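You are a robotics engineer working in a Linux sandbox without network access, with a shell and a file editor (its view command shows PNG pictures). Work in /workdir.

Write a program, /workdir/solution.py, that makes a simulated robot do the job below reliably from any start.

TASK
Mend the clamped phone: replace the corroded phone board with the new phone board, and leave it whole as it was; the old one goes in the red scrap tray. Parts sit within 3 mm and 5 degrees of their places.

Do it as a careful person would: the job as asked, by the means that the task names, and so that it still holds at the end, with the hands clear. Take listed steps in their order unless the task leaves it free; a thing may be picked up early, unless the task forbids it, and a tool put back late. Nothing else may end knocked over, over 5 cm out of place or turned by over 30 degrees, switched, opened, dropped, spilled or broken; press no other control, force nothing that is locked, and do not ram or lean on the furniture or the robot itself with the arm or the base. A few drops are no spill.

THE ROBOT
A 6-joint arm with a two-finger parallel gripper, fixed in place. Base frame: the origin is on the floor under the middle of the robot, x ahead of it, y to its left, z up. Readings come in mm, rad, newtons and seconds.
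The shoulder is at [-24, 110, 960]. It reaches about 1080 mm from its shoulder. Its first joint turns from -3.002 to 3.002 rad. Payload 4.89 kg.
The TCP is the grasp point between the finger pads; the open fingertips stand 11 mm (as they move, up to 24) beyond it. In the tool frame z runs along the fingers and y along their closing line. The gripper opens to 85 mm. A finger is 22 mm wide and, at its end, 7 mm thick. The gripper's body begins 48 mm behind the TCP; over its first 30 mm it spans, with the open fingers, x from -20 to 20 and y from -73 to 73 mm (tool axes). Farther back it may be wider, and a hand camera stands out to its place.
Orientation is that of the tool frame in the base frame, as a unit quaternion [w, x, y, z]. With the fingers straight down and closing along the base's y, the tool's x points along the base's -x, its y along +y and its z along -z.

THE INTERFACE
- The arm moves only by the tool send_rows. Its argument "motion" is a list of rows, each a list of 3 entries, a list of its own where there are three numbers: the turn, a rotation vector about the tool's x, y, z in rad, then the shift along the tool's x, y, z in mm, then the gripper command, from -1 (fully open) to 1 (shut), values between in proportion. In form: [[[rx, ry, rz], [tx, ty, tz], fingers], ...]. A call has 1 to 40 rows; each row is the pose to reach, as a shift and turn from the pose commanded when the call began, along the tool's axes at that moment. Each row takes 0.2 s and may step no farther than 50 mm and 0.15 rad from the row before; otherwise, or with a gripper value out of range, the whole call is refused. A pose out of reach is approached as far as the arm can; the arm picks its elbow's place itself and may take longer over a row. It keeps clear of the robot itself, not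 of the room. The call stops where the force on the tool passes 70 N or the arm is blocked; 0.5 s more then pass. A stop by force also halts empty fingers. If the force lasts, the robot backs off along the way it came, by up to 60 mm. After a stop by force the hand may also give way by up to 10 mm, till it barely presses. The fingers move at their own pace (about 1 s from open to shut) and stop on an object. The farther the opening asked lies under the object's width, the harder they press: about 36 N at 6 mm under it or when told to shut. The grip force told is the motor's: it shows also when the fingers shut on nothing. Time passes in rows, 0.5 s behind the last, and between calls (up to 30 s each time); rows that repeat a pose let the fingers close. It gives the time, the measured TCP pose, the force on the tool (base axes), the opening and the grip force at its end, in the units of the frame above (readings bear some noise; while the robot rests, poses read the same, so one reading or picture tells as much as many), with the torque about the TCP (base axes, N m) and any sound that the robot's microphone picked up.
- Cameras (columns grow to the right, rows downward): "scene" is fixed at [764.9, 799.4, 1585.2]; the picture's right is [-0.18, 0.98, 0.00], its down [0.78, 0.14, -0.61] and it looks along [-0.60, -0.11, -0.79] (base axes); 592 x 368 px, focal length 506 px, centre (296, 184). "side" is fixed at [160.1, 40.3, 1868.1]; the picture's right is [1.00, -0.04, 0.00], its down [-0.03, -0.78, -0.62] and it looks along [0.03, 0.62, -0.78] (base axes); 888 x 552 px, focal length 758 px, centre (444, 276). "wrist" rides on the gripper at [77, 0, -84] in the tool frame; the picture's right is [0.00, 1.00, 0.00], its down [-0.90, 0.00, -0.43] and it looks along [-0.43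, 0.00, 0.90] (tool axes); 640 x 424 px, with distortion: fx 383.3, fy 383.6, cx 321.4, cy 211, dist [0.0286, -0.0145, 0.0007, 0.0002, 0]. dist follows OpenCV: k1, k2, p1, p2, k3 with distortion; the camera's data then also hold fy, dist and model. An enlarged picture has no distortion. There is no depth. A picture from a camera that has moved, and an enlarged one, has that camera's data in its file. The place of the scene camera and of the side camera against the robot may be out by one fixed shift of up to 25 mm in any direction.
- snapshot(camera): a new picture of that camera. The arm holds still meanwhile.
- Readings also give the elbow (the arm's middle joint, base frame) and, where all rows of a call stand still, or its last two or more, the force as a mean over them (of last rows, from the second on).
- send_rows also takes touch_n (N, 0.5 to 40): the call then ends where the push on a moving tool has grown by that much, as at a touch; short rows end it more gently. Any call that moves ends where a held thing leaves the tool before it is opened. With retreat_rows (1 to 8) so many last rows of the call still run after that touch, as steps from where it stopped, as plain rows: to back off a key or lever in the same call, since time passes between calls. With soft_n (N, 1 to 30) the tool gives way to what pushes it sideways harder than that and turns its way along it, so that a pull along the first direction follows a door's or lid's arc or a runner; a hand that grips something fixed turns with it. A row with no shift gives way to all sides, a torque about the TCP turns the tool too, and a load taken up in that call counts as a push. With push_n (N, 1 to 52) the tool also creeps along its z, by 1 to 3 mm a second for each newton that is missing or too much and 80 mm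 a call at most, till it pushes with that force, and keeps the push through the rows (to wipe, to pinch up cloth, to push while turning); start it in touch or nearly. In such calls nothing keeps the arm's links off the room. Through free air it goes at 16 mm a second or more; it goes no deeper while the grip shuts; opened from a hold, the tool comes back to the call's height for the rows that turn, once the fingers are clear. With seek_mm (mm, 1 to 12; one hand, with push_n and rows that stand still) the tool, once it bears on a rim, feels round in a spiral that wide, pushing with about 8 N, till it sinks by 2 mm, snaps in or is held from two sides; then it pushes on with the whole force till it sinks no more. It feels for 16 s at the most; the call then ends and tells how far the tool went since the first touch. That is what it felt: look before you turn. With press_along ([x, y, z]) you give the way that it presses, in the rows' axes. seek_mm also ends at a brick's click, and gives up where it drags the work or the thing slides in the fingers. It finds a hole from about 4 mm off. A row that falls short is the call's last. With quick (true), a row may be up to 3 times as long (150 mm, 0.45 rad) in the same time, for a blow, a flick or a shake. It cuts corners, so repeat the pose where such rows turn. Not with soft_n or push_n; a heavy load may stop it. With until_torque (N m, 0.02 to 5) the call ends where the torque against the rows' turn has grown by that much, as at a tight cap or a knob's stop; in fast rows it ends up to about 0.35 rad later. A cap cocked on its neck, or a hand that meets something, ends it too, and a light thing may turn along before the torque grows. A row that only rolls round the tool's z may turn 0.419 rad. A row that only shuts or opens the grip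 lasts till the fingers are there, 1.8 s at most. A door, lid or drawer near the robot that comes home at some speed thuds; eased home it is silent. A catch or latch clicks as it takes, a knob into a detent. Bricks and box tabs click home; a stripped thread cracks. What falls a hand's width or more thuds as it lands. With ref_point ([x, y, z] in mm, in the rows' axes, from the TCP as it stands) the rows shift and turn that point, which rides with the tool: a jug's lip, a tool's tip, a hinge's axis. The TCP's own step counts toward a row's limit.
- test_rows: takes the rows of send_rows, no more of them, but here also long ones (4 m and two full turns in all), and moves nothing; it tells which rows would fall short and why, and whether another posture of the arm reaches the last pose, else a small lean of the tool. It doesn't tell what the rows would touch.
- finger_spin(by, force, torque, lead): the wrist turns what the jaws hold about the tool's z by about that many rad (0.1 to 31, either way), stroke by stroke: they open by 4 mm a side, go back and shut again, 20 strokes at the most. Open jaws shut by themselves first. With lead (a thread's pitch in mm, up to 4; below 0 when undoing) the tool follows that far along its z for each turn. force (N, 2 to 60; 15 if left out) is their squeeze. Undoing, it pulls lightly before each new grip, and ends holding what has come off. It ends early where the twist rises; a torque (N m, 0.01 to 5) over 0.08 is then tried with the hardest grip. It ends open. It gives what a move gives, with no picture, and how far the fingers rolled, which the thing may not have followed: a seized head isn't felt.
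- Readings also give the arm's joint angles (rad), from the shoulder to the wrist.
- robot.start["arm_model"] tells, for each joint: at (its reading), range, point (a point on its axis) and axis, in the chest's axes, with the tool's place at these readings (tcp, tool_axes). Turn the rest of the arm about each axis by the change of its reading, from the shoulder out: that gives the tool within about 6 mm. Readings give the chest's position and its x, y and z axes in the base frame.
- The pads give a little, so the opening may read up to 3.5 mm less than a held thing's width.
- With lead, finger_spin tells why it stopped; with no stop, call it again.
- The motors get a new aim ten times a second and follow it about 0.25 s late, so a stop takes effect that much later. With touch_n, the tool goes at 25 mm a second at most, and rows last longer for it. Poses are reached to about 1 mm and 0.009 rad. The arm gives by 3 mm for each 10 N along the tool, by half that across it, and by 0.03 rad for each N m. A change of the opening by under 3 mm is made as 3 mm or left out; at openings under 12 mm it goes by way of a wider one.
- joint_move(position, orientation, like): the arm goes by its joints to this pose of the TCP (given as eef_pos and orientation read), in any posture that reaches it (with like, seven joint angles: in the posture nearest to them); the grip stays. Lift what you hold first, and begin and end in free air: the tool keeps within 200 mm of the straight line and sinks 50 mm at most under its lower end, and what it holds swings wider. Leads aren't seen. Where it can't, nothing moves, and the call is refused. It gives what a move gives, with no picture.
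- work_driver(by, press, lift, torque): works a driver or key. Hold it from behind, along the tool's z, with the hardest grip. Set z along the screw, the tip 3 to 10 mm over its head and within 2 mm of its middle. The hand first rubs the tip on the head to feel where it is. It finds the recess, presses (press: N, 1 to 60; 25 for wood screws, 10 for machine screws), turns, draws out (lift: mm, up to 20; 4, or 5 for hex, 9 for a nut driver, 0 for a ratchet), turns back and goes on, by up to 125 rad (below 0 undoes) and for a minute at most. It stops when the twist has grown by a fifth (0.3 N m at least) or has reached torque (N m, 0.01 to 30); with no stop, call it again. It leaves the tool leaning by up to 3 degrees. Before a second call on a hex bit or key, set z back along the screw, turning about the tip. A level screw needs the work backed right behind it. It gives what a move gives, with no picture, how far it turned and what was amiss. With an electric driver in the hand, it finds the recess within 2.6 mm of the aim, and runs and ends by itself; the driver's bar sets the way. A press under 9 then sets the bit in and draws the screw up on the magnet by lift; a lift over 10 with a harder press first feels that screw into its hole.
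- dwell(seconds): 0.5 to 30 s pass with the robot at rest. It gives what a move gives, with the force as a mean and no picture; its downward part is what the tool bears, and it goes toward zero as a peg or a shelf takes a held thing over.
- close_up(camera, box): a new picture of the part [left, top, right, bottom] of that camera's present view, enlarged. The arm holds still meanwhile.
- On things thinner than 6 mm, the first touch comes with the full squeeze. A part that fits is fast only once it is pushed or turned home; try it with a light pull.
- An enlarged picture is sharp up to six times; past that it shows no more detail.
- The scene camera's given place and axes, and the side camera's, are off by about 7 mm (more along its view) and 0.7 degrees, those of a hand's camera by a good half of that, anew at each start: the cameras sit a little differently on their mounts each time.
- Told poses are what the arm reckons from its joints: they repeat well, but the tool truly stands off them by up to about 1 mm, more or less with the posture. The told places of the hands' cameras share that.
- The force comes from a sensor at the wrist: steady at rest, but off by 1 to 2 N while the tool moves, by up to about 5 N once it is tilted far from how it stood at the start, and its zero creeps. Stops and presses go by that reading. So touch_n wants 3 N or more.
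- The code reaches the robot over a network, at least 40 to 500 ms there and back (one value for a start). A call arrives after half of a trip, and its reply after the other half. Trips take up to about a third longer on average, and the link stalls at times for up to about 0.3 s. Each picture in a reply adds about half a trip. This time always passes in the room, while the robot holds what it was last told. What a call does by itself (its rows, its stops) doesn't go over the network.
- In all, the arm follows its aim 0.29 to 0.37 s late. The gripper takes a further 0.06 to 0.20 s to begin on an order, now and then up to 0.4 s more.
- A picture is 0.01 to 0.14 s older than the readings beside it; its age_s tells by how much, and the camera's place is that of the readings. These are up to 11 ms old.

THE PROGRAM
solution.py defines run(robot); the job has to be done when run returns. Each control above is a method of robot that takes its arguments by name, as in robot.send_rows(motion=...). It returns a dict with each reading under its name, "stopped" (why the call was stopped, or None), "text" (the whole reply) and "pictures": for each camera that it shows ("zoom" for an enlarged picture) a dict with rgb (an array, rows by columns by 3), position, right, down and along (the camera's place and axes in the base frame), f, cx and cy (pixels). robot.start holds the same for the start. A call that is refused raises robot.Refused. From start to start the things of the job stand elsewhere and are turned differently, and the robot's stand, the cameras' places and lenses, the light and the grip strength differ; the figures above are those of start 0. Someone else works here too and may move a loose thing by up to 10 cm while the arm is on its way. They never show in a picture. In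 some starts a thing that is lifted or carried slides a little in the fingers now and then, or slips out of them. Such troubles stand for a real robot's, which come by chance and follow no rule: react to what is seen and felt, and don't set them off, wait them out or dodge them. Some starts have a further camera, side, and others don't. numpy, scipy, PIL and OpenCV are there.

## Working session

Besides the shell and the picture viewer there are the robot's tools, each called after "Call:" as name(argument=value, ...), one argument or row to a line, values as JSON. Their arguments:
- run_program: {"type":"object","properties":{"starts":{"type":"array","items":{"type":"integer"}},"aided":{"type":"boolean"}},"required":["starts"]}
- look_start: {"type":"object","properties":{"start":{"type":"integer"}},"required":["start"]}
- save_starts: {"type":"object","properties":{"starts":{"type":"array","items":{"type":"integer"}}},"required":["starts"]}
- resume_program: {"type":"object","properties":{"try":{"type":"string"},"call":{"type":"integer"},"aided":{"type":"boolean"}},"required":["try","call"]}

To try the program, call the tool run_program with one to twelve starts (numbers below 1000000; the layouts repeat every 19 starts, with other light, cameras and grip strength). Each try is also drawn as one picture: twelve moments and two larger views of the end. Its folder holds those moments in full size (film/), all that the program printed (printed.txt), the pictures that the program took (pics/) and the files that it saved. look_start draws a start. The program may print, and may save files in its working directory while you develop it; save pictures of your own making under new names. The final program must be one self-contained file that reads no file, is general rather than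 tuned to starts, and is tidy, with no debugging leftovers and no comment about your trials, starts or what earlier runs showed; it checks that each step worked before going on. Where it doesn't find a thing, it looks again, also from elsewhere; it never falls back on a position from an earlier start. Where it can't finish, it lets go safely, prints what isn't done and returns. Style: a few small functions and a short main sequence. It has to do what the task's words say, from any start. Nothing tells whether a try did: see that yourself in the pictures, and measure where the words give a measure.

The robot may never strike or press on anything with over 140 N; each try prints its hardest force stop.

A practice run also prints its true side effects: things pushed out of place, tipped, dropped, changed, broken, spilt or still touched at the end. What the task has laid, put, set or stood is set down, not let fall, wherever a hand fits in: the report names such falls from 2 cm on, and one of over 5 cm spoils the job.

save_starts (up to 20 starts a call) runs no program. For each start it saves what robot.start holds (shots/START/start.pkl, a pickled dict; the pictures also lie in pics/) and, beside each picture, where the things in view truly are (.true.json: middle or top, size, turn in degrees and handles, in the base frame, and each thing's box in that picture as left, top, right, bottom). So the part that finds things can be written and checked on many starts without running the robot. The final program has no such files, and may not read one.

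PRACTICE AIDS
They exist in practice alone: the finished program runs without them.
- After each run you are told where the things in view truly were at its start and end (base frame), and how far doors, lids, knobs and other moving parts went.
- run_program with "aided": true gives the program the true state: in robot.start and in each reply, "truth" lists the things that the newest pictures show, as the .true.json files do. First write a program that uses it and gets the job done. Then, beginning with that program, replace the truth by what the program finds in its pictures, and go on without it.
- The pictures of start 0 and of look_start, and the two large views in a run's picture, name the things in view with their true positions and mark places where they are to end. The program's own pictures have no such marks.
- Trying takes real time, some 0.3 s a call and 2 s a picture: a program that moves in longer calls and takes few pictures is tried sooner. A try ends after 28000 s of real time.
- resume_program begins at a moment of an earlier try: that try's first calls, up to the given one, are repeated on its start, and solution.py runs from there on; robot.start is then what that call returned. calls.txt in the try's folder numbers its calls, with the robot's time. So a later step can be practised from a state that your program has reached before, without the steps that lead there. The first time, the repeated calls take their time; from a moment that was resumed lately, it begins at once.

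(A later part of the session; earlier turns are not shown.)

Call:
run_program(
  starts=[1007,1008,1009,1010,1011,1012,1013,1014,1015,1016,1017,1018],
)

```text
start 1007: the program ran to its end; ended at 563 s after 304 calls; force stops 0; side effects: none; picture: runs/034_start1007/film.png
truly, at the start (base frame, mm): new phone board middle [247.0, 646.0, 763.0], turned 33.0 degrees; inner frame middle [328.0, 842.0, 774.0], turned 45.0 degrees; ribbed phone cover middle [328.0, 842.0, 781.0], turned 45.0 degrees; red scrap tray top [78.0, 699.0, 754.0], turned 62.0 degrees
truly, at the end (base frame, mm): new phone board middle [329.0, 843.0, 770.0], turned 45.0 degrees; inner frame middle [328.0, 842.0, 774.0], turned 45.0 degrees; ribbed phone cover middle [328.0, 842.0, 781.0], turned 45.0 degrees; corroded phone board middle [78.0, 699.0, 756.0], turned 62.0 degrees; red scrap tray top [78.0, 699.0, 754.0], turned 62.0 degrees; board rest middle [247.0, 646.0, 755.0], turned 33.0 degrees; red scrap tray middle [78.0, 699.0, 760.0], turned 62.0 degrees; phone leaflet middle [109.0, 1036.0, 883.0], turned 45.0 degrees
The phone is mended, and the corroded board is in the scrap tray.

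start 1008: the program ran to its end; ended at 655 s after 306 calls; force stops 0; side effects: none; picture: runs/034_start1008/film.png
truly, at the start (base frame, mm): new phone board middle [323.0, 585.0, 763.0], turned 19.0 degrees; inner frame middle [328.0, 772.0, 774.0], turned 45.0 degrees; ribbed phone cover middle [328.0, 772.0, 781.0], turned 45.0 degrees; red scrap tray top [76.0, 643.0, 754.0], turned 19.0 degrees
truly, at the end (base frame, mm): new phone board middle [328.0, 772.0, 770.0], turned 45.0 degrees; inner frame middle [328.0, 772.0, 774.0], turned 45.0 degrees; ribbed phone cover middle [328.0, 772.0, 781.0], turned 45.0 degrees; corroded phone board middle [75.0, 643.0, 756.0], turned 18.0 degrees; red scrap tray top [76.0, 643.0, 754.0], turned 19.0 degrees; board rest middle [323.0, 585.0, 755.0], turned 19.0 degrees; phone leaflet middle [137.0, 975.0, 883.0], turned 46.0 degrees; red scrap tray middle [76.0, 643.0, 760.0], turned 19.0 degrees; tall cell comb middle [555.0, 934.0, 762.0], turned 135.0 degrees; flat cell comb middle [463.0, 1026.0, 754.0], turned 135.0 degrees
The phone is mended, and the corroded board is in the scrap tray.

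start 1009: the program ran to its end; ended at 541 s after 305 calls; force stops 0; side effects: none; picture: runs/034_start1009/film.png
truly, at the start (base frame, mm): new phone board middle [411.0, 479.0, 763.0], turned 42.0 degrees; inner frame middle [435.0, 736.0, 774.0], turned 45.0 degrees; ribbed phone cover middle [435.0, 736.0, 781.0], turned 45.0 degrees; red scrap tray top [223.0, 679.0, 754.0], turned 28.0 degrees; red scrap tray middle [223.0, 679.0, 760.0], turned 28.0 degrees; phone leaflet middle [149.0, 874.0, 883.0], turned 44.0 degrees
truly, at the end (base frame, mm): new phone board middle [435.0, 736.0, 770.0], turned 45.0 degrees; inner frame middle [435.0, 736.0, 774.0], turned 45.0 degrees; ribbed phone cover middle [435.0, 736.0, 781.0], turned 45.0 degrees; corroded phone board middle [224.0, 678.0, 756.0], turned 27.0 degrees; red scrap tray top [223.0, 679.0, 754.0], turned 28.0 degrees; red scrap tray middle [223.0, 679.0, 760.0], turned 28.0 degrees; board rest middle [411.0, 479.0, 755.0], turned 42.0 degrees; phone leaflet middle [149.0, 874.0, 883.0], turned 44.0 degrees; tall cell comb middle [661.0, 899.0, 762.0], turned 135.0 degrees
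The phone is mended, and the corroded board is in the scrap tray.

start 1010: the program ran to its end; ended at 614 s after 305 calls; force stops 0; side effects: none; picture: runs/034_start1010/film.png
truly, at the start (base frame, mm): new phone board middle [204.0, 607.0, 763.0], turned 49.0 degrees; inner frame middle [329.0, 771.0, 774.0], turned 45.0 degrees; ribbed phone cover middle [329.0, 771.0, 781.0], turned 45.0 degrees; red scrap tray top [336.0, 461.0, 754.0], turned 65.0 degrees; red scrap tray middle [336.0, 461.0, 760.0], turned 65.0 degrees
truly, at the end (base frame, mm): new phone board middle [329.0, 772.0, 770.0], turned 45.0 degrees; inner frame middle [329.0, 771.0, 774.0], turned 45.0 degrees; ribbed phone cover middle [329.0, 771.0, 781.0], turned 45.0 degrees; corroded phone board middle [336.0, 461.0, 756.0], turned 65.0 degrees; red scrap tray top [336.0, 461.0, 754.0], turned 65.0 degrees; phone leaflet middle [160.0, 915.0, 883.0], turned 30.0 degrees; board rest middle [204.0, 607.0, 755.0], turned 49.0 degrees; red scrap tray middle [336.0, 461.0, 760.0], turned 65.0 degrees; tall cell comb middle [555.0, 934.0, 762.0], turned 135.0 degrees; flat cell comb middle [463.0, 1026.0, 754.0], turned 135.0 degrees
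The phone is mended, and the corroded board is in the scrap tray.

start 1011: the program ran to its end; ended at 583 s after 323 calls; force stops 0; side effects: none; picture: runs/034_start1011/film.png
truly, at the start (base frame, mm): new phone board middle [210.0, 625.0, 763.0], turned 17.0 degrees; inner frame middle [329.0, 842.0, 774.0], turned 45.0 degrees; ribbed phone cover middle [329.0, 842.0, 781.0], turned 45.0 degrees; red scrap tray top [113.0, 732.0, 754.0], turned 25.0 degrees; board rest middle [210.0, 625.0, 755.0], turned 17.0 degrees; red scrap tray middle [113.0, 732.0, 760.0], turned 25.0 degrees
truly, at the end (base frame, mm): new phone board middle [329.0, 842.0, 770.0], turned 45.0 degrees; inner frame middle [329.0, 842.0, 774.0], turned 45.0 degrees; ribbed phone cover middle [329.0, 842.0, 781.0], turned 45.0 degrees; corroded phone board middle [113.0, 732.0, 756.0], turned 25.0 degrees; red scrap tray top [113.0, 732.0, 754.0], turned 25.0 degrees; board rest middle [210.0, 625.0, 755.0], turned 17.0 degrees; red scrap tray middle [113.0, 732.0, 760.0], turned 25.0 degrees; phone leaflet middle [69.0, 992.0, 883.0], turned 38.0 degrees
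Trying again: the fingers missed the loudspeaker.
The phone is mended, and the corroded board is in the scrap tray.

start 1012: the program ran to its end; ended at 607 s after 305 calls; force stops 0; side effects: none; picture: runs/034_start1012/film.png
truly, at the start (base frame, mm): new phone board middle [344.0, 621.0, 763.0], turned 68.0 degrees; inner frame middle [364.0, 807.0, 774.0], turned 45.0 degrees; ribbed phone cover middle [364.0, 807.0, 781.0], turned 45.0 degrees; red scrap tray top [131.0, 681.0, 754.0], turned 33.0 degrees; red scrap tray middle [131.0, 681.0, 760.0], turned 33.0 degrees
truly, at the end (base frame, mm): new phone board middle [364.0, 807.0, 770.0], turned 45.0 degrees; inner frame middle [364.0, 807.0, 774.0], turned 45.0 degrees; ribbed phone cover middle [364.0, 807.0, 781.0], turned 45.0 degrees; corroded phone board middle [132.0, 682.0, 756.0], turned 34.0 degrees; red scrap tray top [131.0, 681.0, 754.0], turned 33.0 degrees; board rest middle [344.0, 621.0, 755.0], turned 68.0 degrees; red scrap tray middle [131.0, 681.0, 760.0], turned 33.0 degrees; phone leaflet middle [139.0, 957.0, 883.0], turned 45.0 degrees
The phone is mended, and the corroded board is in the scrap tray.

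start 1013: the program ran to its end; ended at 544 s after 306 calls; force stops 0; side effects: none; picture: runs/034_start1013/film.png
truly, at the start (base frame, mm): new phone board middle [389.0, 601.0, 763.0], turned 52.0 degrees; inner frame middle [400.0, 771.0, 774.0], turned 45.0 degrees; ribbed phone cover middle [400.0, 771.0, 781.0], turned 45.0 degrees; red scrap tray top [198.0, 738.0, 754.0], turned 28.0 degrees; red scrap tray middle [198.0, 738.0, 760.0], turned 28.0 degrees
truly, at the end (base frame, mm): new phone board middle [399.0, 772.0, 770.0], turned 45.0 degrees; inner frame middle [400.0, 771.0, 774.0], turned 45.0 degrees; ribbed phone cover middle [400.0, 771.0, 781.0], turned 45.0 degrees; corroded phone board middle [198.0, 737.0, 756.0], turned 28.0 degrees; red scrap tray top [198.0, 738.0, 754.0], turned 28.0 degrees; board rest middle [389.0, 601.0, 755.0], turned 52.0 degrees; red scrap tray middle [198.0, 738.0, 760.0], turned 28.0 degrees; phone leaflet middle [67.0, 868.0, 883.0], turned 45.0 degrees
The phone is mended, and the corroded board is in the scrap tray.

start 1014: the program ran to its end; ended at 547 s after 304 calls; force stops 0; side effects: none; picture: runs/034_start1014/film.png
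truly, at the start (base frame, mm): new phone board middle [112.0, 677.0, 763.0], turned 20.0 degrees; inner frame middle [258.0, 842.0, 774.0], turned 45.0 degrees; ribbed phone cover middle [258.0, 842.0, 781.0], turned 45.0 degrees; red scrap tray top [154.0, 887.0, 754.0], turned -131.0 degrees
truly, at the end (base frame, mm): new phone board middle [258.0, 843.0, 770.0], turned 45.0 degrees; inner frame middle [258.0, 842.0, 774.0], turned 45.0 degrees; ribbed phone cover middle [258.0, 842.0, 781.0], turned 45.0 degrees; corroded phone board middle [155.0, 880.0, 756.0], turned 49.0 degrees; red scrap tray top [154.0, 887.0, 754.0], turned -131.0 degrees; red scrap tray middle [154.0, 887.0, 760.0], turned -131.0 degrees; board rest middle [112.0, 677.0, 755.0], turned 20.0 degrees; phone leaflet middle [-1.0, 993.0, 883.0], turned 49.0 degrees
Trying again: the corroded board slipped from the fingers.
The phone is mended, and the corroded board is in the scrap tray.

start 1015: the program ran to its end; ended at 580 s after 325 calls; force stops 0; side effects: none; picture: runs/034_start1015/film.png
truly, at the start (base frame, mm): new phone board middle [380.0, 473.0, 763.0], turned 8.0 degrees; inner frame middle [364.0, 665.0, 774.0], turned 45.0 degrees; ribbed phone cover middle [364.0, 665.0, 781.0], turned 45.0 degrees; red scrap tray top [126.0, 517.0, 754.0], turned 43.0 degrees; red scrap tray middle [126.0, 517.0, 760.0], turned 43.0 degrees
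truly, at the end (base frame, mm): new phone board middle [364.0, 666.0, 770.0], turned 45.0 degrees; inner frame middle [364.0, 665.0, 774.0], turned 45.0 degrees; ribbed phone cover middle [364.0, 665.0, 781.0], turned 45.0 degrees; corroded phone board middle [127.0, 517.0, 756.0], turned 42.0 degrees; red scrap tray top [126.0, 517.0, 754.0], turned 43.0 degrees; phone leaflet middle [132.0, 839.0, 883.0], turned 39.0 degrees; board rest middle [380.0, 473.0, 755.0], turned 8.0 degrees; tall cell comb middle [590.0, 828.0, 762.0], turned 135.0 degrees; red scrap tray middle [126.0, 517.0, 760.0], turned 43.0 degrees; flat cell comb middle [499.0, 920.0, 754.0], turned 135.0 degrees
Trying again: the fingers missed the battery.
The phone is mended, and the corroded board is in the scrap tray.

start 1016: the program ran to its end; ended at 644 s after 337 calls; force stops 0; side effects: none; picture: runs/034_start1016/film.png
truly, at the start (base frame, mm): new phone board middle [437.0, 537.0, 763.0], turned 52.0 degrees; inner frame middle [435.0, 736.0, 774.0], turned 45.0 degrees; ribbed phone cover middle [435.0, 736.0, 781.0], turned 45.0 degrees; red scrap tray top [231.0, 694.0, 754.0], turned 65.0 degrees; phone leaflet middle [105.0, 844.0, 883.0], turned 41.0 degrees; red scrap tray middle [231.0, 694.0, 760.0], turned 65.0 degrees
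truly, at the end (base frame, mm): new phone board middle [435.0, 736.0, 770.0], turned 45.0 degrees; inner frame middle [435.0, 736.0, 774.0], turned 45.0 degrees; ribbed phone cover middle [435.0, 736.0, 781.0], turned 45.0 degrees; corroded phone board middle [231.0, 694.0, 756.0], turned 66.0 degrees; red scrap tray top [231.0, 694.0, 754.0], turned 65.0 degrees; board rest middle [437.0, 537.0, 755.0], turned 52.0 degrees; red scrap tray middle [231.0, 694.0, 760.0], turned 65.0 degrees; phone leaflet middle [105.0, 844.0, 883.0], turned 41.0 degrees; tall cell comb middle [661.0, 899.0, 762.0], turned 135.0 degrees
Trying again: the fingers met something beside the inner frame.
Trying again: the battery slipped from the fingers.
The phone is mended, and the corroded board is in the scrap tray.

start 1017: the program ran to its end; ended at 651 s after 327 calls; force stops 0; side effects: none; picture: runs/034_start1017/film.png
truly, at the start (base frame, mm): new phone board middle [248.0, 644.0, 763.0], turned 28.0 degrees; inner frame middle [293.0, 807.0, 774.0], turned 45.0 degrees; ribbed phone cover middle [293.0, 807.0, 781.0], turned 45.0 degrees; red scrap tray top [56.0, 705.0, 754.0], turned 52.0 degrees
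truly, at the end (base frame, mm): new phone board middle [293.0, 807.0, 770.0], turned 45.0 degrees; inner frame middle [293.0, 807.0, 774.0], turned 45.0 degrees; ribbed phone cover middle [293.0, 807.0, 781.0], turned 45.0 degrees; corroded phone board middle [56.0, 704.0, 756.0], turned 53.0 degrees; red scrap tray top [56.0, 705.0, 754.0], turned 52.0 degrees; board rest middle [248.0, 644.0, 755.0], turned 28.0 degrees; red scrap tray middle [56.0, 705.0, 760.0], turned 52.0 degrees; phone leaflet middle [4.0, 904.0, 883.0], turned 48.0 degrees; tall cell comb middle [519.0, 970.0, 762.0], turned 135.0 degrees
Trying again: the fingers missed the cover.
The phone is mended, and the corroded board is in the scrap tray.

start 1018: the program ran to its end; ended at 553 s after 309 calls; force stops 0; side effects: none; picture: runs/034_start1018/film.png
truly, at the start (base frame, mm): new phone board middle [220.0, 505.0, 763.0], turned 23.0 degrees; inner frame middle [329.0, 701.0, 774.0], turned 45.0 degrees; ribbed phone cover middle [329.0, 701.0, 781.0], turned 45.0 degrees; red scrap tray top [131.0, 606.0, 754.0], turned 33.0 degrees
truly, at the end (base frame, mm): new phone board middle [329.0, 702.0, 770.0], turned 45.0 degrees; inner frame middle [329.0, 701.0, 774.0], turned 45.0 degrees; ribbed phone cover middle [329.0, 701.0, 781.0], turned 45.0 degrees; corroded phone board middle [131.0, 606.0, 756.0], turned 33.0 degrees; red scrap tray top [131.0, 606.0, 754.0], turned 33.0 degrees; phone leaflet middle [122.0, 909.0, 883.0], turned 37.0 degrees; red scrap tray middle [131.0, 606.0, 760.0], turned 33.0 degrees; board rest middle [220.0, 505.0, 755.0], turned 23.0 degrees; tall cell comb middle [555.0, 864.0, 762.0], turned 135.0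 degrees; flat cell comb middle [463.0, 955.0, 754.0], turned 135.0 degrees
The phone is mended, and the corroded board is in the scrap tray.
```

```bash
cd /workdir && cat > chk.py <<'EOF'
import sys, os, glob, cv2, numpy as np, re
ims = []
for r in sorted(os.listdir('runs')):
    if r[:3] not in sys.argv[1:]: continue
    P = sorted(glob.glob(f'runs/{r}/pics/*wrist.png'))
    def purple(p):
        im = cv2.imread(p).astype(float)[60:330, 220:420]; b, g, rr = im[..., 0], im[..., 1], im[..., 2]
        return ((rr > 1.45 * g) & (b > 1.15 * g) & (rr > 40)).sum()
    def olive(p):
        im = cv2.imread(p).astype(float)[120:300, 290:350]; b, g, rr = im[..., 0], im[..., 1], im[..., 2]
        return ((g > 1.25 * b) & (g > rr)).mean()
    k = next(i for i in range(len(P) - 1, 0, -1) if purple(P[i]) > 600 and olive(P[i]) < 0.05)
    for p in (P[k], P[-1]):
        im = cv2.imread(p)[:400, 215:425].copy(); cv2.putText(im, r[9:], (3, 15), 0, 0.5, (0, 0, 255), 1); ims.append(im)
while len(ims) % 8: ims.append(ims[0] * 0)
cv2.imwrite('view/b.png', np.vstack([np.hstack(ims[i:i + 8]) for i in range(0, len(ims), 8)]))
EOF
python3 chk.py 034
```

```text
(no output)
```

View /workdir/view/b.png

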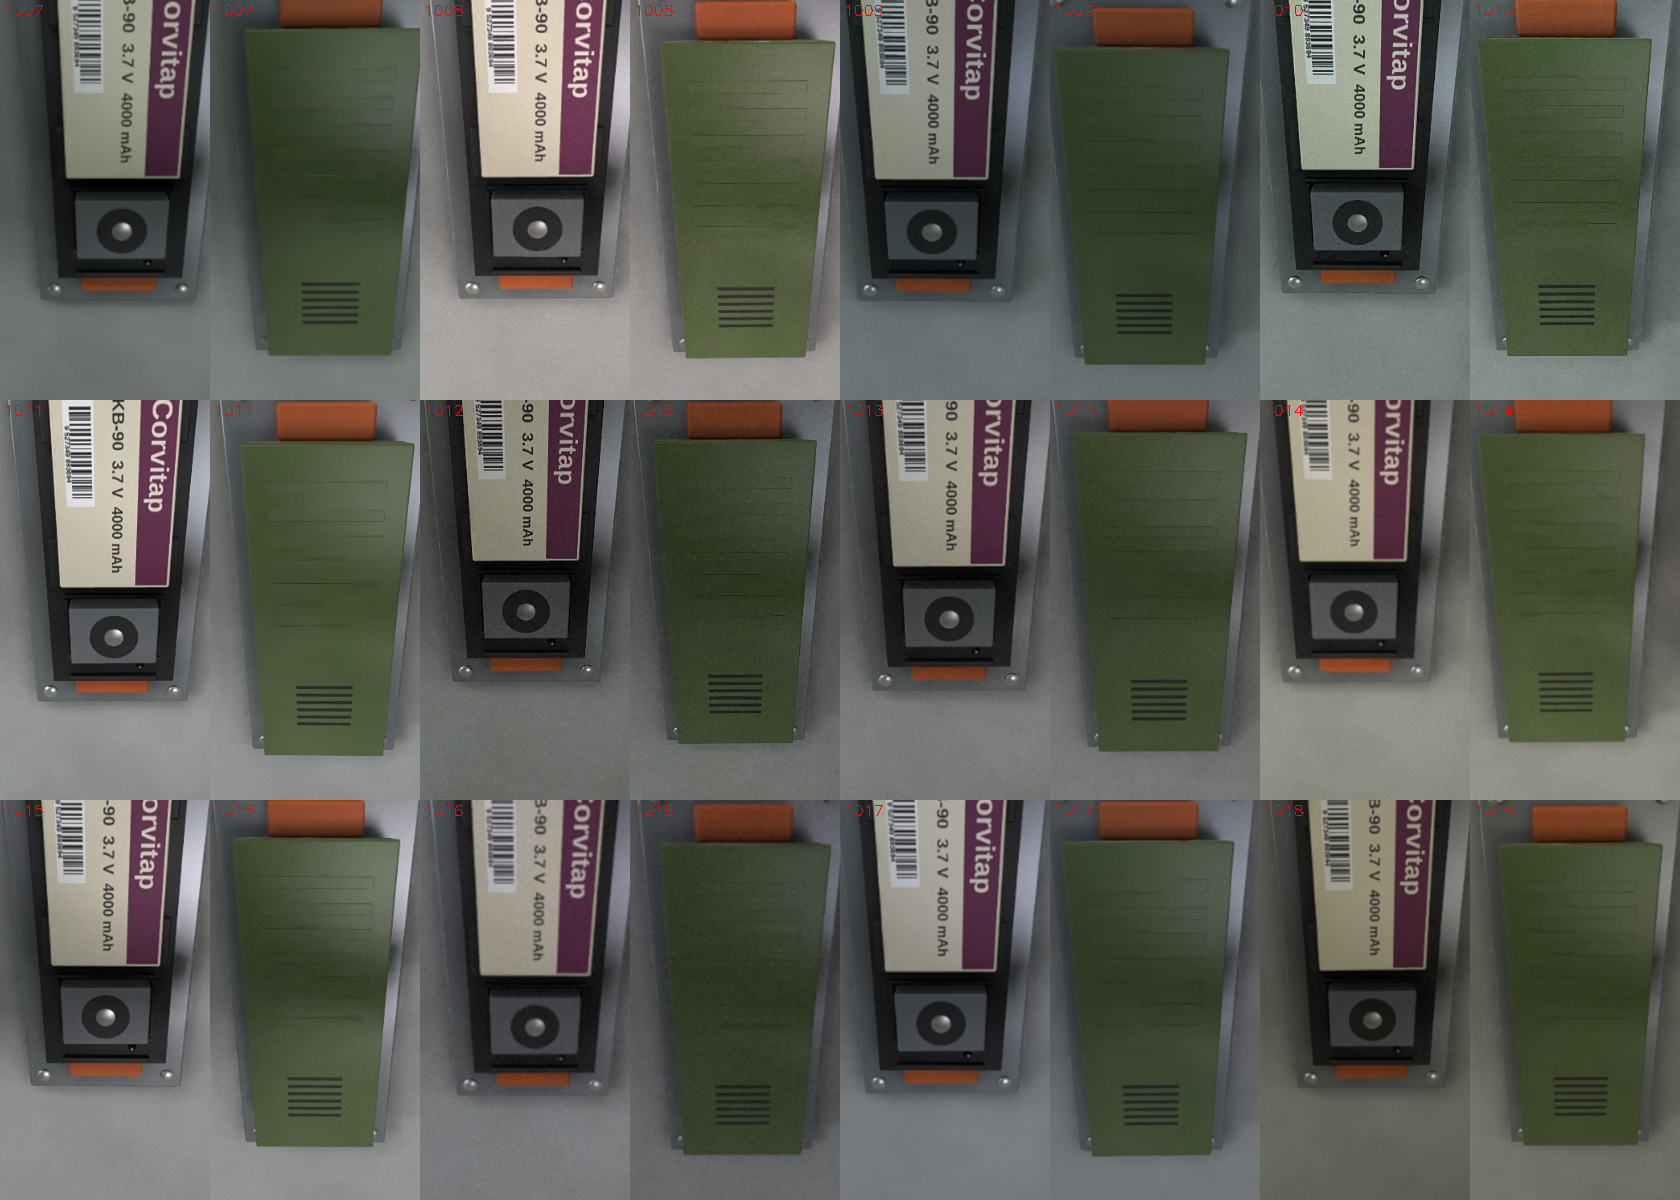

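Call:
run_program(
  starts=[1019,1020,1021,1022,1023,1024,1025,52001,73456,300017,640123,999998],
)

```text
start 1019: the program ran to its end; ended at 663 s after 306 calls; force stops 0; side effects: none; picture: runs/035_start1019/film.png
truly, at the start (base frame, mm): new phone board middle [276.0, 534.0, 763.0], turned 31.0 degrees; inner frame middle [293.0, 666.0, 774.0], turned 45.0 degrees; ribbed phone cover middle [293.0, 666.0, 781.0], turned 45.0 degrees; red scrap tray top [99.0, 555.0, 754.0], turned 51.0 degrees; red scrap tray middle [99.0, 555.0, 760.0], turned 51.0 degrees; phone leaflet middle [39.0, 810.0, 883.0], turned 51.0 degrees
truly, at the end (base frame, mm): new phone board middle [293.0, 666.0, 770.0], turned 45.0 degrees; inner frame middle [293.0, 666.0, 774.0], turned 45.0 degrees; ribbed phone cover middle [293.0, 666.0, 781.0], turned 45.0 degrees; corroded phone board middle [100.0, 555.0, 756.0], turned 51.0 degrees; red scrap tray top [99.0, 555.0, 754.0], turned 51.0 degrees; board rest middle [276.0, 534.0, 755.0], turned 31.0 degrees; phone leaflet middle [39.0, 810.0, 883.0], turned 51.0 degrees; red scrap tray middle [99.0, 555.0, 760.0], turned 51.0 degrees; tall cell comb middle [519.0, 828.0, 762.0], turned 135.0 degrees; flat cell comb middle [427.0, 920.0, 754.0], turned 135.0 degrees
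The phone is mended, and the corroded board is in the scrap tray.

start 1020: the program ran to its end; ended at 537 s after 306 calls; force stops 0; side effects: none; picture: runs/035_start1020/film.png
truly, at the start (base frame, mm): new phone board middle [337.0, 609.0, 763.0], turned 39.0 degrees; inner frame middle [364.0, 807.0, 774.0], turned 45.0 degrees; ribbed phone cover middle [364.0, 807.0, 781.0], turned 45.0 degrees; red scrap tray top [185.0, 715.0, 754.0], turned 34.0 degrees
truly, at the end (base frame, mm): new phone board middle [363.0, 807.0, 770.0], turned 45.0 degrees; inner frame middle [364.0, 807.0, 774.0], turned 45.0 degrees; ribbed phone cover middle [364.0, 807.0, 781.0], turned 45.0 degrees; corroded phone board middle [185.0, 716.0, 756.0], turned 34.0 degrees; red scrap tray top [185.0, 715.0, 754.0], turned 34.0 degrees; board rest middle [337.0, 610.0, 755.0], turned 39.0 degrees; red scrap tray middle [185.0, 715.0, 760.0], turned 34.0 degrees; phone leaflet middle [88.0, 902.0, 883.0], turned 44.0 degrees
The phone is mended, and the corroded board is in the scrap tray.

start 1021: the program ran to its end; ended at 666 s after 326 calls; force stops 0; side effects: none; picture: runs/035_start1021/film.png
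truly, at the start (base frame, mm): new phone board middle [381.0, 556.0, 763.0], turned 54.0 degrees; inner frame middle [364.0, 736.0, 774.0], turned 45.0 degrees; ribbed phone cover middle [364.0, 736.0, 781.0], turned 45.0 degrees; red scrap tray top [129.0, 599.0, 754.0], turned 48.0 degrees; red scrap tray middle [129.0, 599.0, 760.0], turned 48.0 degrees; phone leaflet middle [90.0, 861.0, 883.0], turned 49.0 degrees
truly, at the end (base frame, mm): new phone board middle [364.0, 737.0, 770.0], turned 45.0 degrees; inner frame middle [364.0, 736.0, 774.0], turned 45.0 degrees; ribbed phone cover middle [364.0, 736.0, 781.0], turned 45.0 degrees; corroded phone board middle [130.0, 600.0, 756.0], turned 48.0 degrees; red scrap tray top [129.0, 599.0, 754.0], turned 48.0 degrees; board rest middle [381.0, 556.0, 755.0], turned 54.0 degrees; phone leaflet middle [90.0, 861.0, 883.0], turned 49.0 degrees; red scrap tray middle [129.0, 599.0, 760.0], turned 48.0 degrees; tall cell comb middle [590.0, 899.0, 762.0], turned 135.0 degrees; flat cell comb middle [499.0, 991.0, 754.0], turned 135.0 degrees
Trying again: the fingers missed the loudspeaker.
The phone is mended, and the corroded board is in the scrap tray.

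start 1022: the program ran to its end; ended at 601 s after 335 calls; force stops 0; side effects: none; picture: runs/035_start1022/film.png
truly, at the start (base frame, mm): new phone board middle [218.0, 639.0, 763.0], turned 37.0 degrees; inner frame middle [364.0, 736.0, 774.0], turned 45.0 degrees; ribbed phone cover middle [364.0, 736.0, 781.0], turned 45.0 degrees; red scrap tray top [399.0, 514.0, 754.0], turned -153.0 degrees; red scrap tray middle [399.0, 514.0, 760.0], turned -153.0 degrees
truly, at the end (base frame, mm): new phone board middle [364.0, 737.0, 770.0], turned 45.0 degrees; inner frame middle [364.0, 736.0, 774.0], turned 45.0 degrees; ribbed phone cover middle [364.0, 736.0, 781.0], turned 45.0 degrees; corroded phone board middle [399.0, 514.0, 756.0], turned 26.0 degrees; red scrap tray top [399.0, 514.0, 754.0], turned -153.0 degrees; phone leaflet middle [176.0, 890.0, 883.0], turned 33.0 degrees; board rest middle [218.0, 639.0, 755.0], turned 37.0 degrees; red scrap tray middle [399.0, 514.0, 760.0], turned -153.0 degrees; tall cell comb middle [590.0, 899.0, 762.0], turned 135.0 degrees; flat cell comb middle [499.0, 991.0, 754.0], turned 135.0 degrees
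Trying again: the fingers met something beside the cover.
The phone is mended, and the corroded board is in the scrap tray.

start 1023: the program ran to its end; ended at 609 s after 303 calls; force stops 0; side effects: none; picture: runs/035_start1023/film.png
truly, at the start (base frame, mm): new phone board middle [449.0, 605.0, 763.0], turned 41.0 degrees; inner frame middle [470.0, 771.0, 774.0], turned 45.0 degrees; ribbed phone cover middle [470.0, 771.0, 781.0], turned 45.0 degrees; red scrap tray top [243.0, 699.0, 754.0], turned -118.0 degrees
truly, at the end (base frame, mm): new phone board middle [470.0, 772.0, 770.0], turned 45.0 degrees; inner frame middle [470.0, 771.0, 774.0], turned 45.0 degrees; ribbed phone cover middle [470.0, 771.0, 781.0], turned 45.0 degrees; corroded phone board middle [242.0, 700.0, 756.0], turned 62.0 degrees; red scrap tray top [243.0, 699.0, 754.0], turned -118.0 degrees; board rest middle [449.0, 605.0, 755.0], turned 41.0 degrees; red scrap tray middle [243.0, 699.0, 760.0], turned -118.0 degrees; phone leaflet middle [276.0, 992.0, 883.0], turned 44.0 degrees
The phone is mended, and the corroded board is in the scrap tray.

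start 1024: the program ran to its end; ended at 600 s after 321 calls; force stops 0; side effects: none; picture: runs/035_start1024/film.png
truly, at the start (base frame, mm): new phone board middle [206.0, 576.0, 763.0], turned 71.0 degrees; inner frame middle [293.0, 736.0, 774.0], turned 45.0 degrees; ribbed phone cover middle [293.0, 736.0, 781.0], turned 45.0 degrees; red scrap tray top [74.0, 637.0, 754.0], turned 43.0 degrees; red scrap tray middle [74.0, 637.0, 760.0], turned 43.0 degrees
truly, at the end (base frame, mm): new phone board middle [294.0, 736.0, 770.0], turned 45.0 degrees; inner frame middle [293.0, 736.0, 774.0], turned 45.0 degrees; ribbed phone cover middle [293.0, 736.0, 781.0], turned 45.0 degrees; corroded phone board middle [75.0, 637.0, 756.0], turned 43.0 degrees; red scrap tray top [74.0, 637.0, 754.0], turned 43.0 degrees; board rest middle [206.0, 576.0, 755.0], turned 71.0 degrees; phone leaflet middle [64.0, 929.0, 883.0], turned 43.0 degrees; red scrap tray middle [74.0, 637.0, 760.0], turned 43.0 degrees; tall cell comb middle [520.0, 899.0, 762.0], turned 135.0 degrees; flat cell comb middle [428.0, 991.0, 754.0], turned 135.0 degrees
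Trying again: the inner frame slipped from the fingers.
The phone is mended, and the corroded board is in the scrap tray.

start 1025: the program ran to its end; ended at 687 s after 305 calls; force stops 0; side effects: none; picture: runs/035_start1025/film.png
truly, at the start (base frame, mm): new phone board middle [486.0, 233.0, 763.0], turned -10.0 degrees; inner frame middle [678.0, 363.0, 774.0], turned 0.0 degrees; ribbed phone cover middle [678.0, 363.0, 781.0], turned 0.0 degrees; red scrap tray top [423.0, 452.0, 754.0], turned 14.0 degrees
truly, at the end (base frame, mm): new phone board middle [679.0, 363.0, 770.0], turned 0.0 degrees; inner frame middle [678.0, 363.0, 774.0], turned 0.0 degrees; ribbed phone cover middle [678.0, 363.0, 781.0], turned 0.0 degrees; corroded phone board middle [424.0, 452.0, 756.0], turned 14.0 degrees; red scrap tray top [423.0, 452.0, 754.0], turned 14.0 degrees; phone leaflet middle [588.0, 653.0, 883.0], turned 4.0 degrees; board rest middle [486.0, 233.0, 755.0], turned -10.0 degrees; tall cell comb middle [953.0, 318.0, 762.0], turned 90.0 degrees; red scrap tray middle [423.0, 452.0, 760.0], turned 14.0 degrees; flat cell comb middle [953.0, 448.0, 754.0], turned 90.0 degrees
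The phone is mended, and the corroded board is in the scrap tray.

start 52001: the program ran to its end; ended at 572 s after 305 calls; force stops 0; side effects: none; picture: runs/035_start52001/film.png
truly, at the start (base frame, mm): new phone board middle [206.0, 576.0, 763.0], turned 71.0 degrees; inner frame middle [293.0, 736.0, 774.0], turned 45.0 degrees; ribbed phone cover middle [293.0, 736.0, 781.0], turned 45.0 degrees; red scrap tray top [74.0, 637.0, 754.0], turned 43.0 degrees
truly, at the end (base frame, mm): new phone board middle [294.0, 736.0, 770.0], turned 45.0 degrees; inner frame middle [293.0, 736.0, 774.0], turned 45.0 degrees; ribbed phone cover middle [293.0, 736.0, 781.0], turned 45.0 degrees; corroded phone board middle [74.0, 637.0, 756.0], turned 43.0 degrees; red scrap tray top [74.0, 637.0, 754.0], turned 43.0 degrees; board rest middle [206.0, 576.0, 755.0], turned 71.0 degrees; phone leaflet middle [64.0, 929.0, 883.0], turned 43.0 degrees; red scrap tray middle [74.0, 637.0, 760.0], turned 43.0 degrees; tall cell comb middle [520.0, 899.0, 762.0], turned 135.0 degrees; flat cell comb middle [428.0, 991.0, 754.0], turned 135.0 degrees
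The phone is mended, and the corroded board is in the scrap tray.

start 73456: the program ran to its end; ended at 567 s after 305 calls; force stops 0; side effects: none; picture: runs/035_start73456/film.png
truly, at the start (base frame, mm): new phone board middle [411.0, 479.0, 763.0], turned 42.0 degrees; inner frame middle [435.0, 736.0, 774.0], turned 45.0 degrees; ribbed phone cover middle [435.0, 736.0, 781.0], turned 45.0 degrees; red scrap tray top [223.0, 679.0, 754.0], turned 28.0 degrees; red scrap tray middle [223.0, 679.0, 760.0], turned 28.0 degrees
truly, at the end (base frame, mm): new phone board middle [435.0, 736.0, 770.0], turned 45.0 degrees; inner frame middle [435.0, 736.0, 774.0], turned 45.0 degrees; ribbed phone cover middle [435.0, 736.0, 781.0], turned 45.0 degrees; corroded phone board middle [224.0, 677.0, 756.0], turned 27.0 degrees; red scrap tray top [223.0, 679.0, 754.0], turned 28.0 degrees; red scrap tray middle [223.0, 679.0, 760.0], turned 28.0 degrees; board rest middle [411.0, 479.0, 755.0], turned 42.0 degrees; phone leaflet middle [149.0, 874.0, 883.0], turned 44.0 degrees; tall cell comb middle [661.0, 899.0, 762.0], turned 135.0 degrees
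The phone is mended, and the corroded board is in the scrap tray.

start 300017: the program ran to its end; ended at 556 s after 306 calls; force stops 0; side effects: none; picture: runs/035_start300017/film.png
truly, at the start (base frame, mm): new phone board middle [112.0, 677.0, 763.0], turned 20.0 degrees; inner frame middle [258.0, 842.0, 774.0], turned 45.0 degrees; ribbed phone cover middle [258.0, 842.0, 781.0], turned 45.0 degrees; red scrap tray top [154.0, 887.0, 754.0], turned -131.0 degrees
truly, at the end (base frame, mm): new phone board middle [258.0, 843.0, 770.0], turned 45.0 degrees; inner frame middle [258.0, 842.0, 774.0], turned 45.0 degrees; ribbed phone cover middle [258.0, 842.0, 781.0], turned 45.0 degrees; corroded phone board middle [154.0, 887.0, 756.0], turned 49.0 degrees; red scrap tray top [154.0, 887.0, 754.0], turned -131.0 degrees; red scrap tray middle [154.0, 887.0, 760.0], turned -131.0 degrees; board rest middle [112.0, 677.0, 755.0], turned 20.0 degrees; phone leaflet middle [-1.0, 993.0, 883.0], turned 49.0 degrees
The phone is mended, and the corroded board is in the scrap tray.

start 640123: the program ran to its end; ended at 575 s after 305 calls; force stops 0; side effects: none; picture: runs/035_start640123/film.png
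truly, at the start (base frame, mm): new phone board middle [337.0, 609.0, 763.0], turned 39.0 degrees; inner frame middle [364.0, 807.0, 774.0], turned 45.0 degrees; ribbed phone cover middle [364.0, 807.0, 781.0], turned 45.0 degrees; red scrap tray top [185.0, 715.0, 754.0], turned 34.0 degrees
truly, at the end (base frame, mm): new phone board middle [364.0, 807.0, 770.0], turned 45.0 degrees; inner frame middle [364.0, 807.0, 774.0], turned 45.0 degrees; ribbed phone cover middle [364.0, 807.0, 781.0], turned 46.0 degrees; corroded phone board middle [184.0, 716.0, 756.0], turned 34.0 degrees; red scrap tray top [185.0, 715.0, 754.0], turned 34.0 degrees; board rest middle [337.0, 610.0, 755.0], turned 39.0 degrees; red scrap tray middle [185.0, 715.0, 760.0], turned 34.0 degrees; phone leaflet middle [88.0, 902.0, 883.0], turned 44.0 degrees
The phone is mended, and the corroded board is in the scrap tray.

start 999998: the program ran to its end; ended at 629 s after 305 calls; force stops 0; side effects: none; picture: runs/035_start999998/film.png
truly, at the start (base frame, mm): new phone board middle [437.0, 537.0, 763.0], turned 52.0 degrees; inner frame middle [435.0, 736.0, 774.0], turned 45.0 degrees; ribbed phone cover middle [435.0, 736.0, 781.0], turned 45.0 degrees; red scrap tray top [231.0, 694.0, 754.0], turned 65.0 degrees
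truly, at the end (base frame, mm): new phone board middle [435.0, 736.0, 770.0], turned 45.0 degrees; inner frame middle [435.0, 736.0, 774.0], turned 45.0 degrees; ribbed phone cover middle [435.0, 736.0, 781.0], turned 45.0 degrees; corroded phone board middle [230.0, 694.0, 756.0], turned 64.0 degrees; red scrap tray top [231.0, 694.0, 754.0], turned 65.0 degrees; board rest middle [437.0, 537.0, 755.0], turned 52.0 degrees; red scrap tray middle [231.0, 694.0, 760.0], turned 65.0 degrees; phone leaflet middle [105.0, 844.0, 883.0], turned 41.0 degrees; tall cell comb middle [661.0, 899.0, 762.0], turned 135.0 degrees
The phone is mended, and the corroded board is in the scrap tray.
```

```bash
cd /workdir && md5sum solution.py final_candidate.py && wc -l solution.py && grep -nE "open\(|pickle|imwrite|np\.save|np\.load|truth|devhook" solution.py; cat chk.py; python3 chk.py 035; ls -la view/b.png
```

```text
a104ea380ca2175498c910793aecbead  solution.py
a104ea380ca2175498c910793aecbead  final_candidate.py
877 solution.py
import sys, os, glob, cv2, numpy as np, re
ims = []
for r in sorted(os.listdir('runs')):
    if r[:3] not in sys.argv[1:]: continue
    P = sorted(glob.glob(f'runs/{r}/pics/*wrist.png'))
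    def purple(p):
        im = cv2.imread(p).astype(float)[60:330, 220:420]; b, g, rr = im[..., 0], im[..., 1], im[..., 2]
        return ((rr > 1.45 * g) & (b > 1.15 * g) & (rr > 40)).sum()
    def olive(p):
        im = cv2.imread(p).astype(float)[120:300, 290:350]; b, g, rr = im[..., 0], im[..., 1], im[..., 2]
        return ((g > 1.25 * b) & (g > rr)).mean()
    k = next(i for i in range(len(P) - 1, 0, -1) if purple(P[i]) > 600 and olive(P[i]) < 0.05)
    for p in (P[k], P[-1]):
        im = cv2.imread(p)[:400, 215:425].copy(); cv2.putText(im, r[9:], (3, 15), 0, 0.5, (0, 0, 255), 1); ims.append(im)
while len(ims) % 8: ims.append(ims[0] * 0)
cv2.imwrite('view/b.png', np.vstack([np.hstack(ims[i:i + 8]) for i in range(0, len(ims), 8)]))
-rw-r--r-- 1 agent agent 2826180 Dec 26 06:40 view/b.png
```

View /workdir/view/b.png

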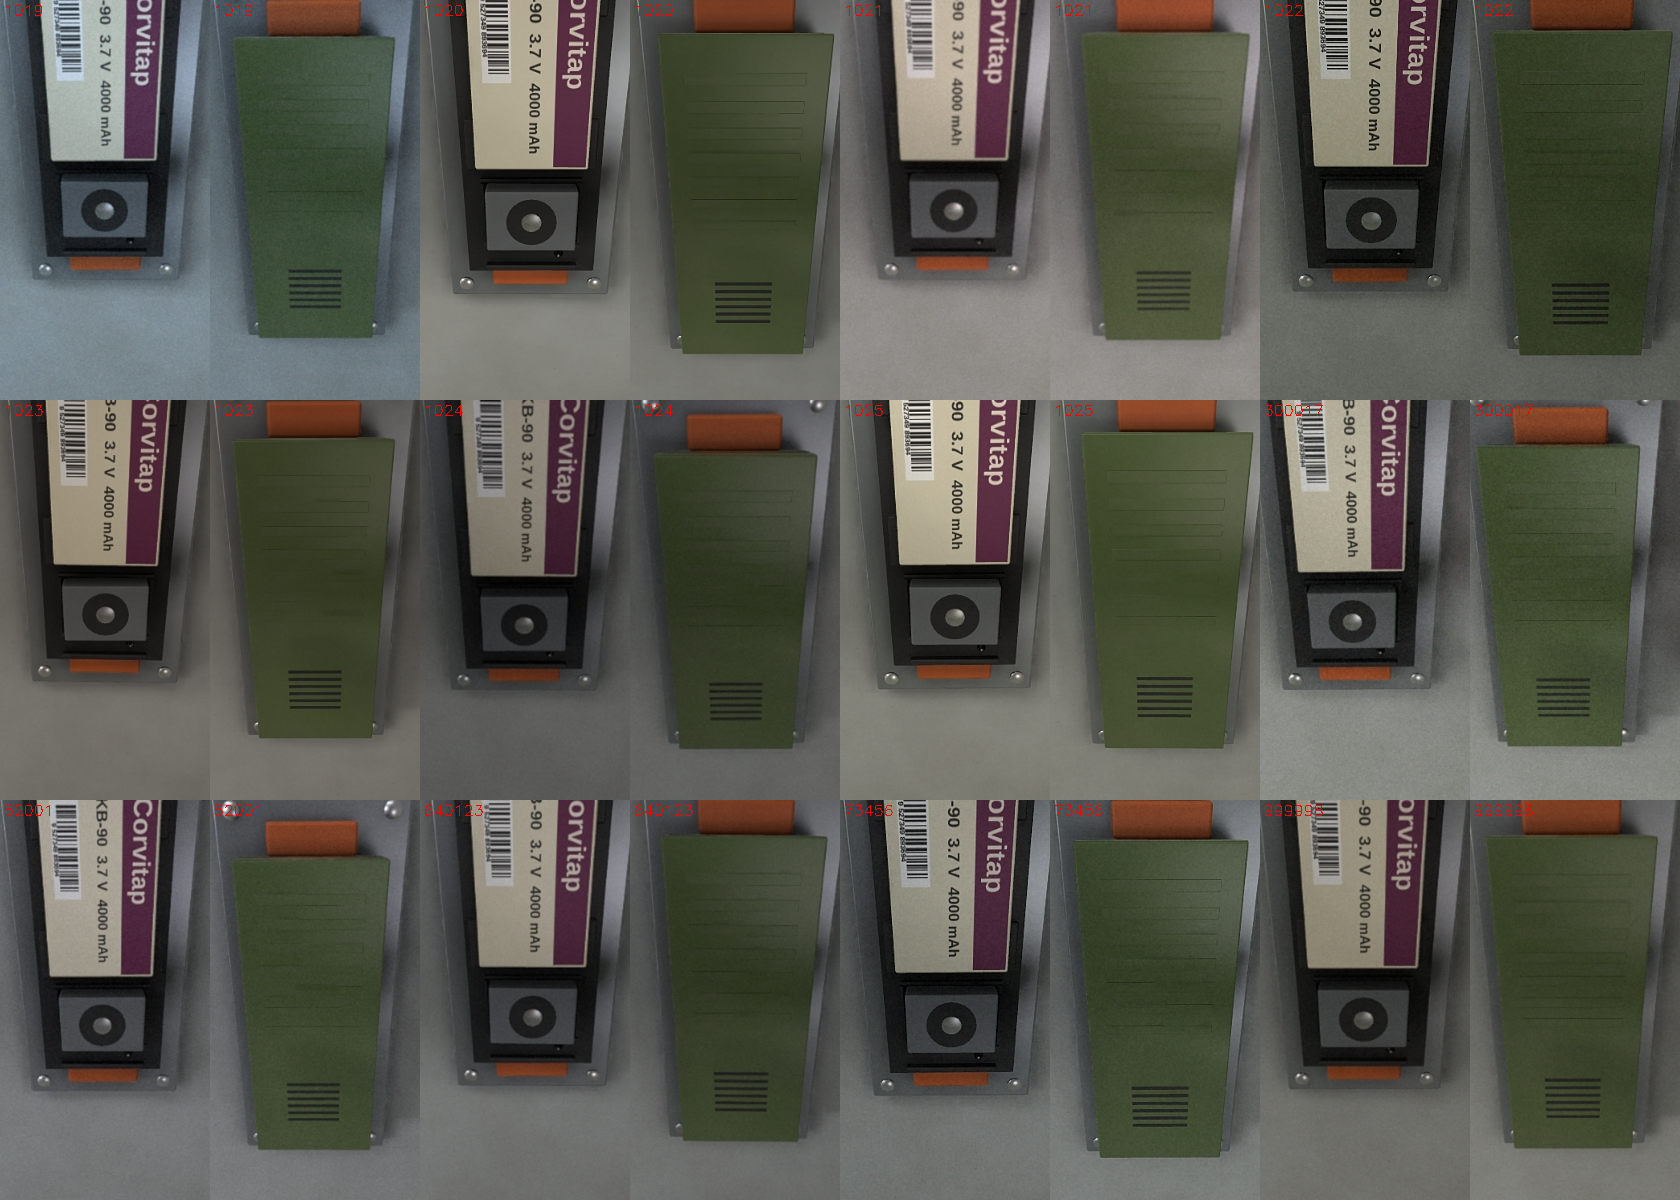

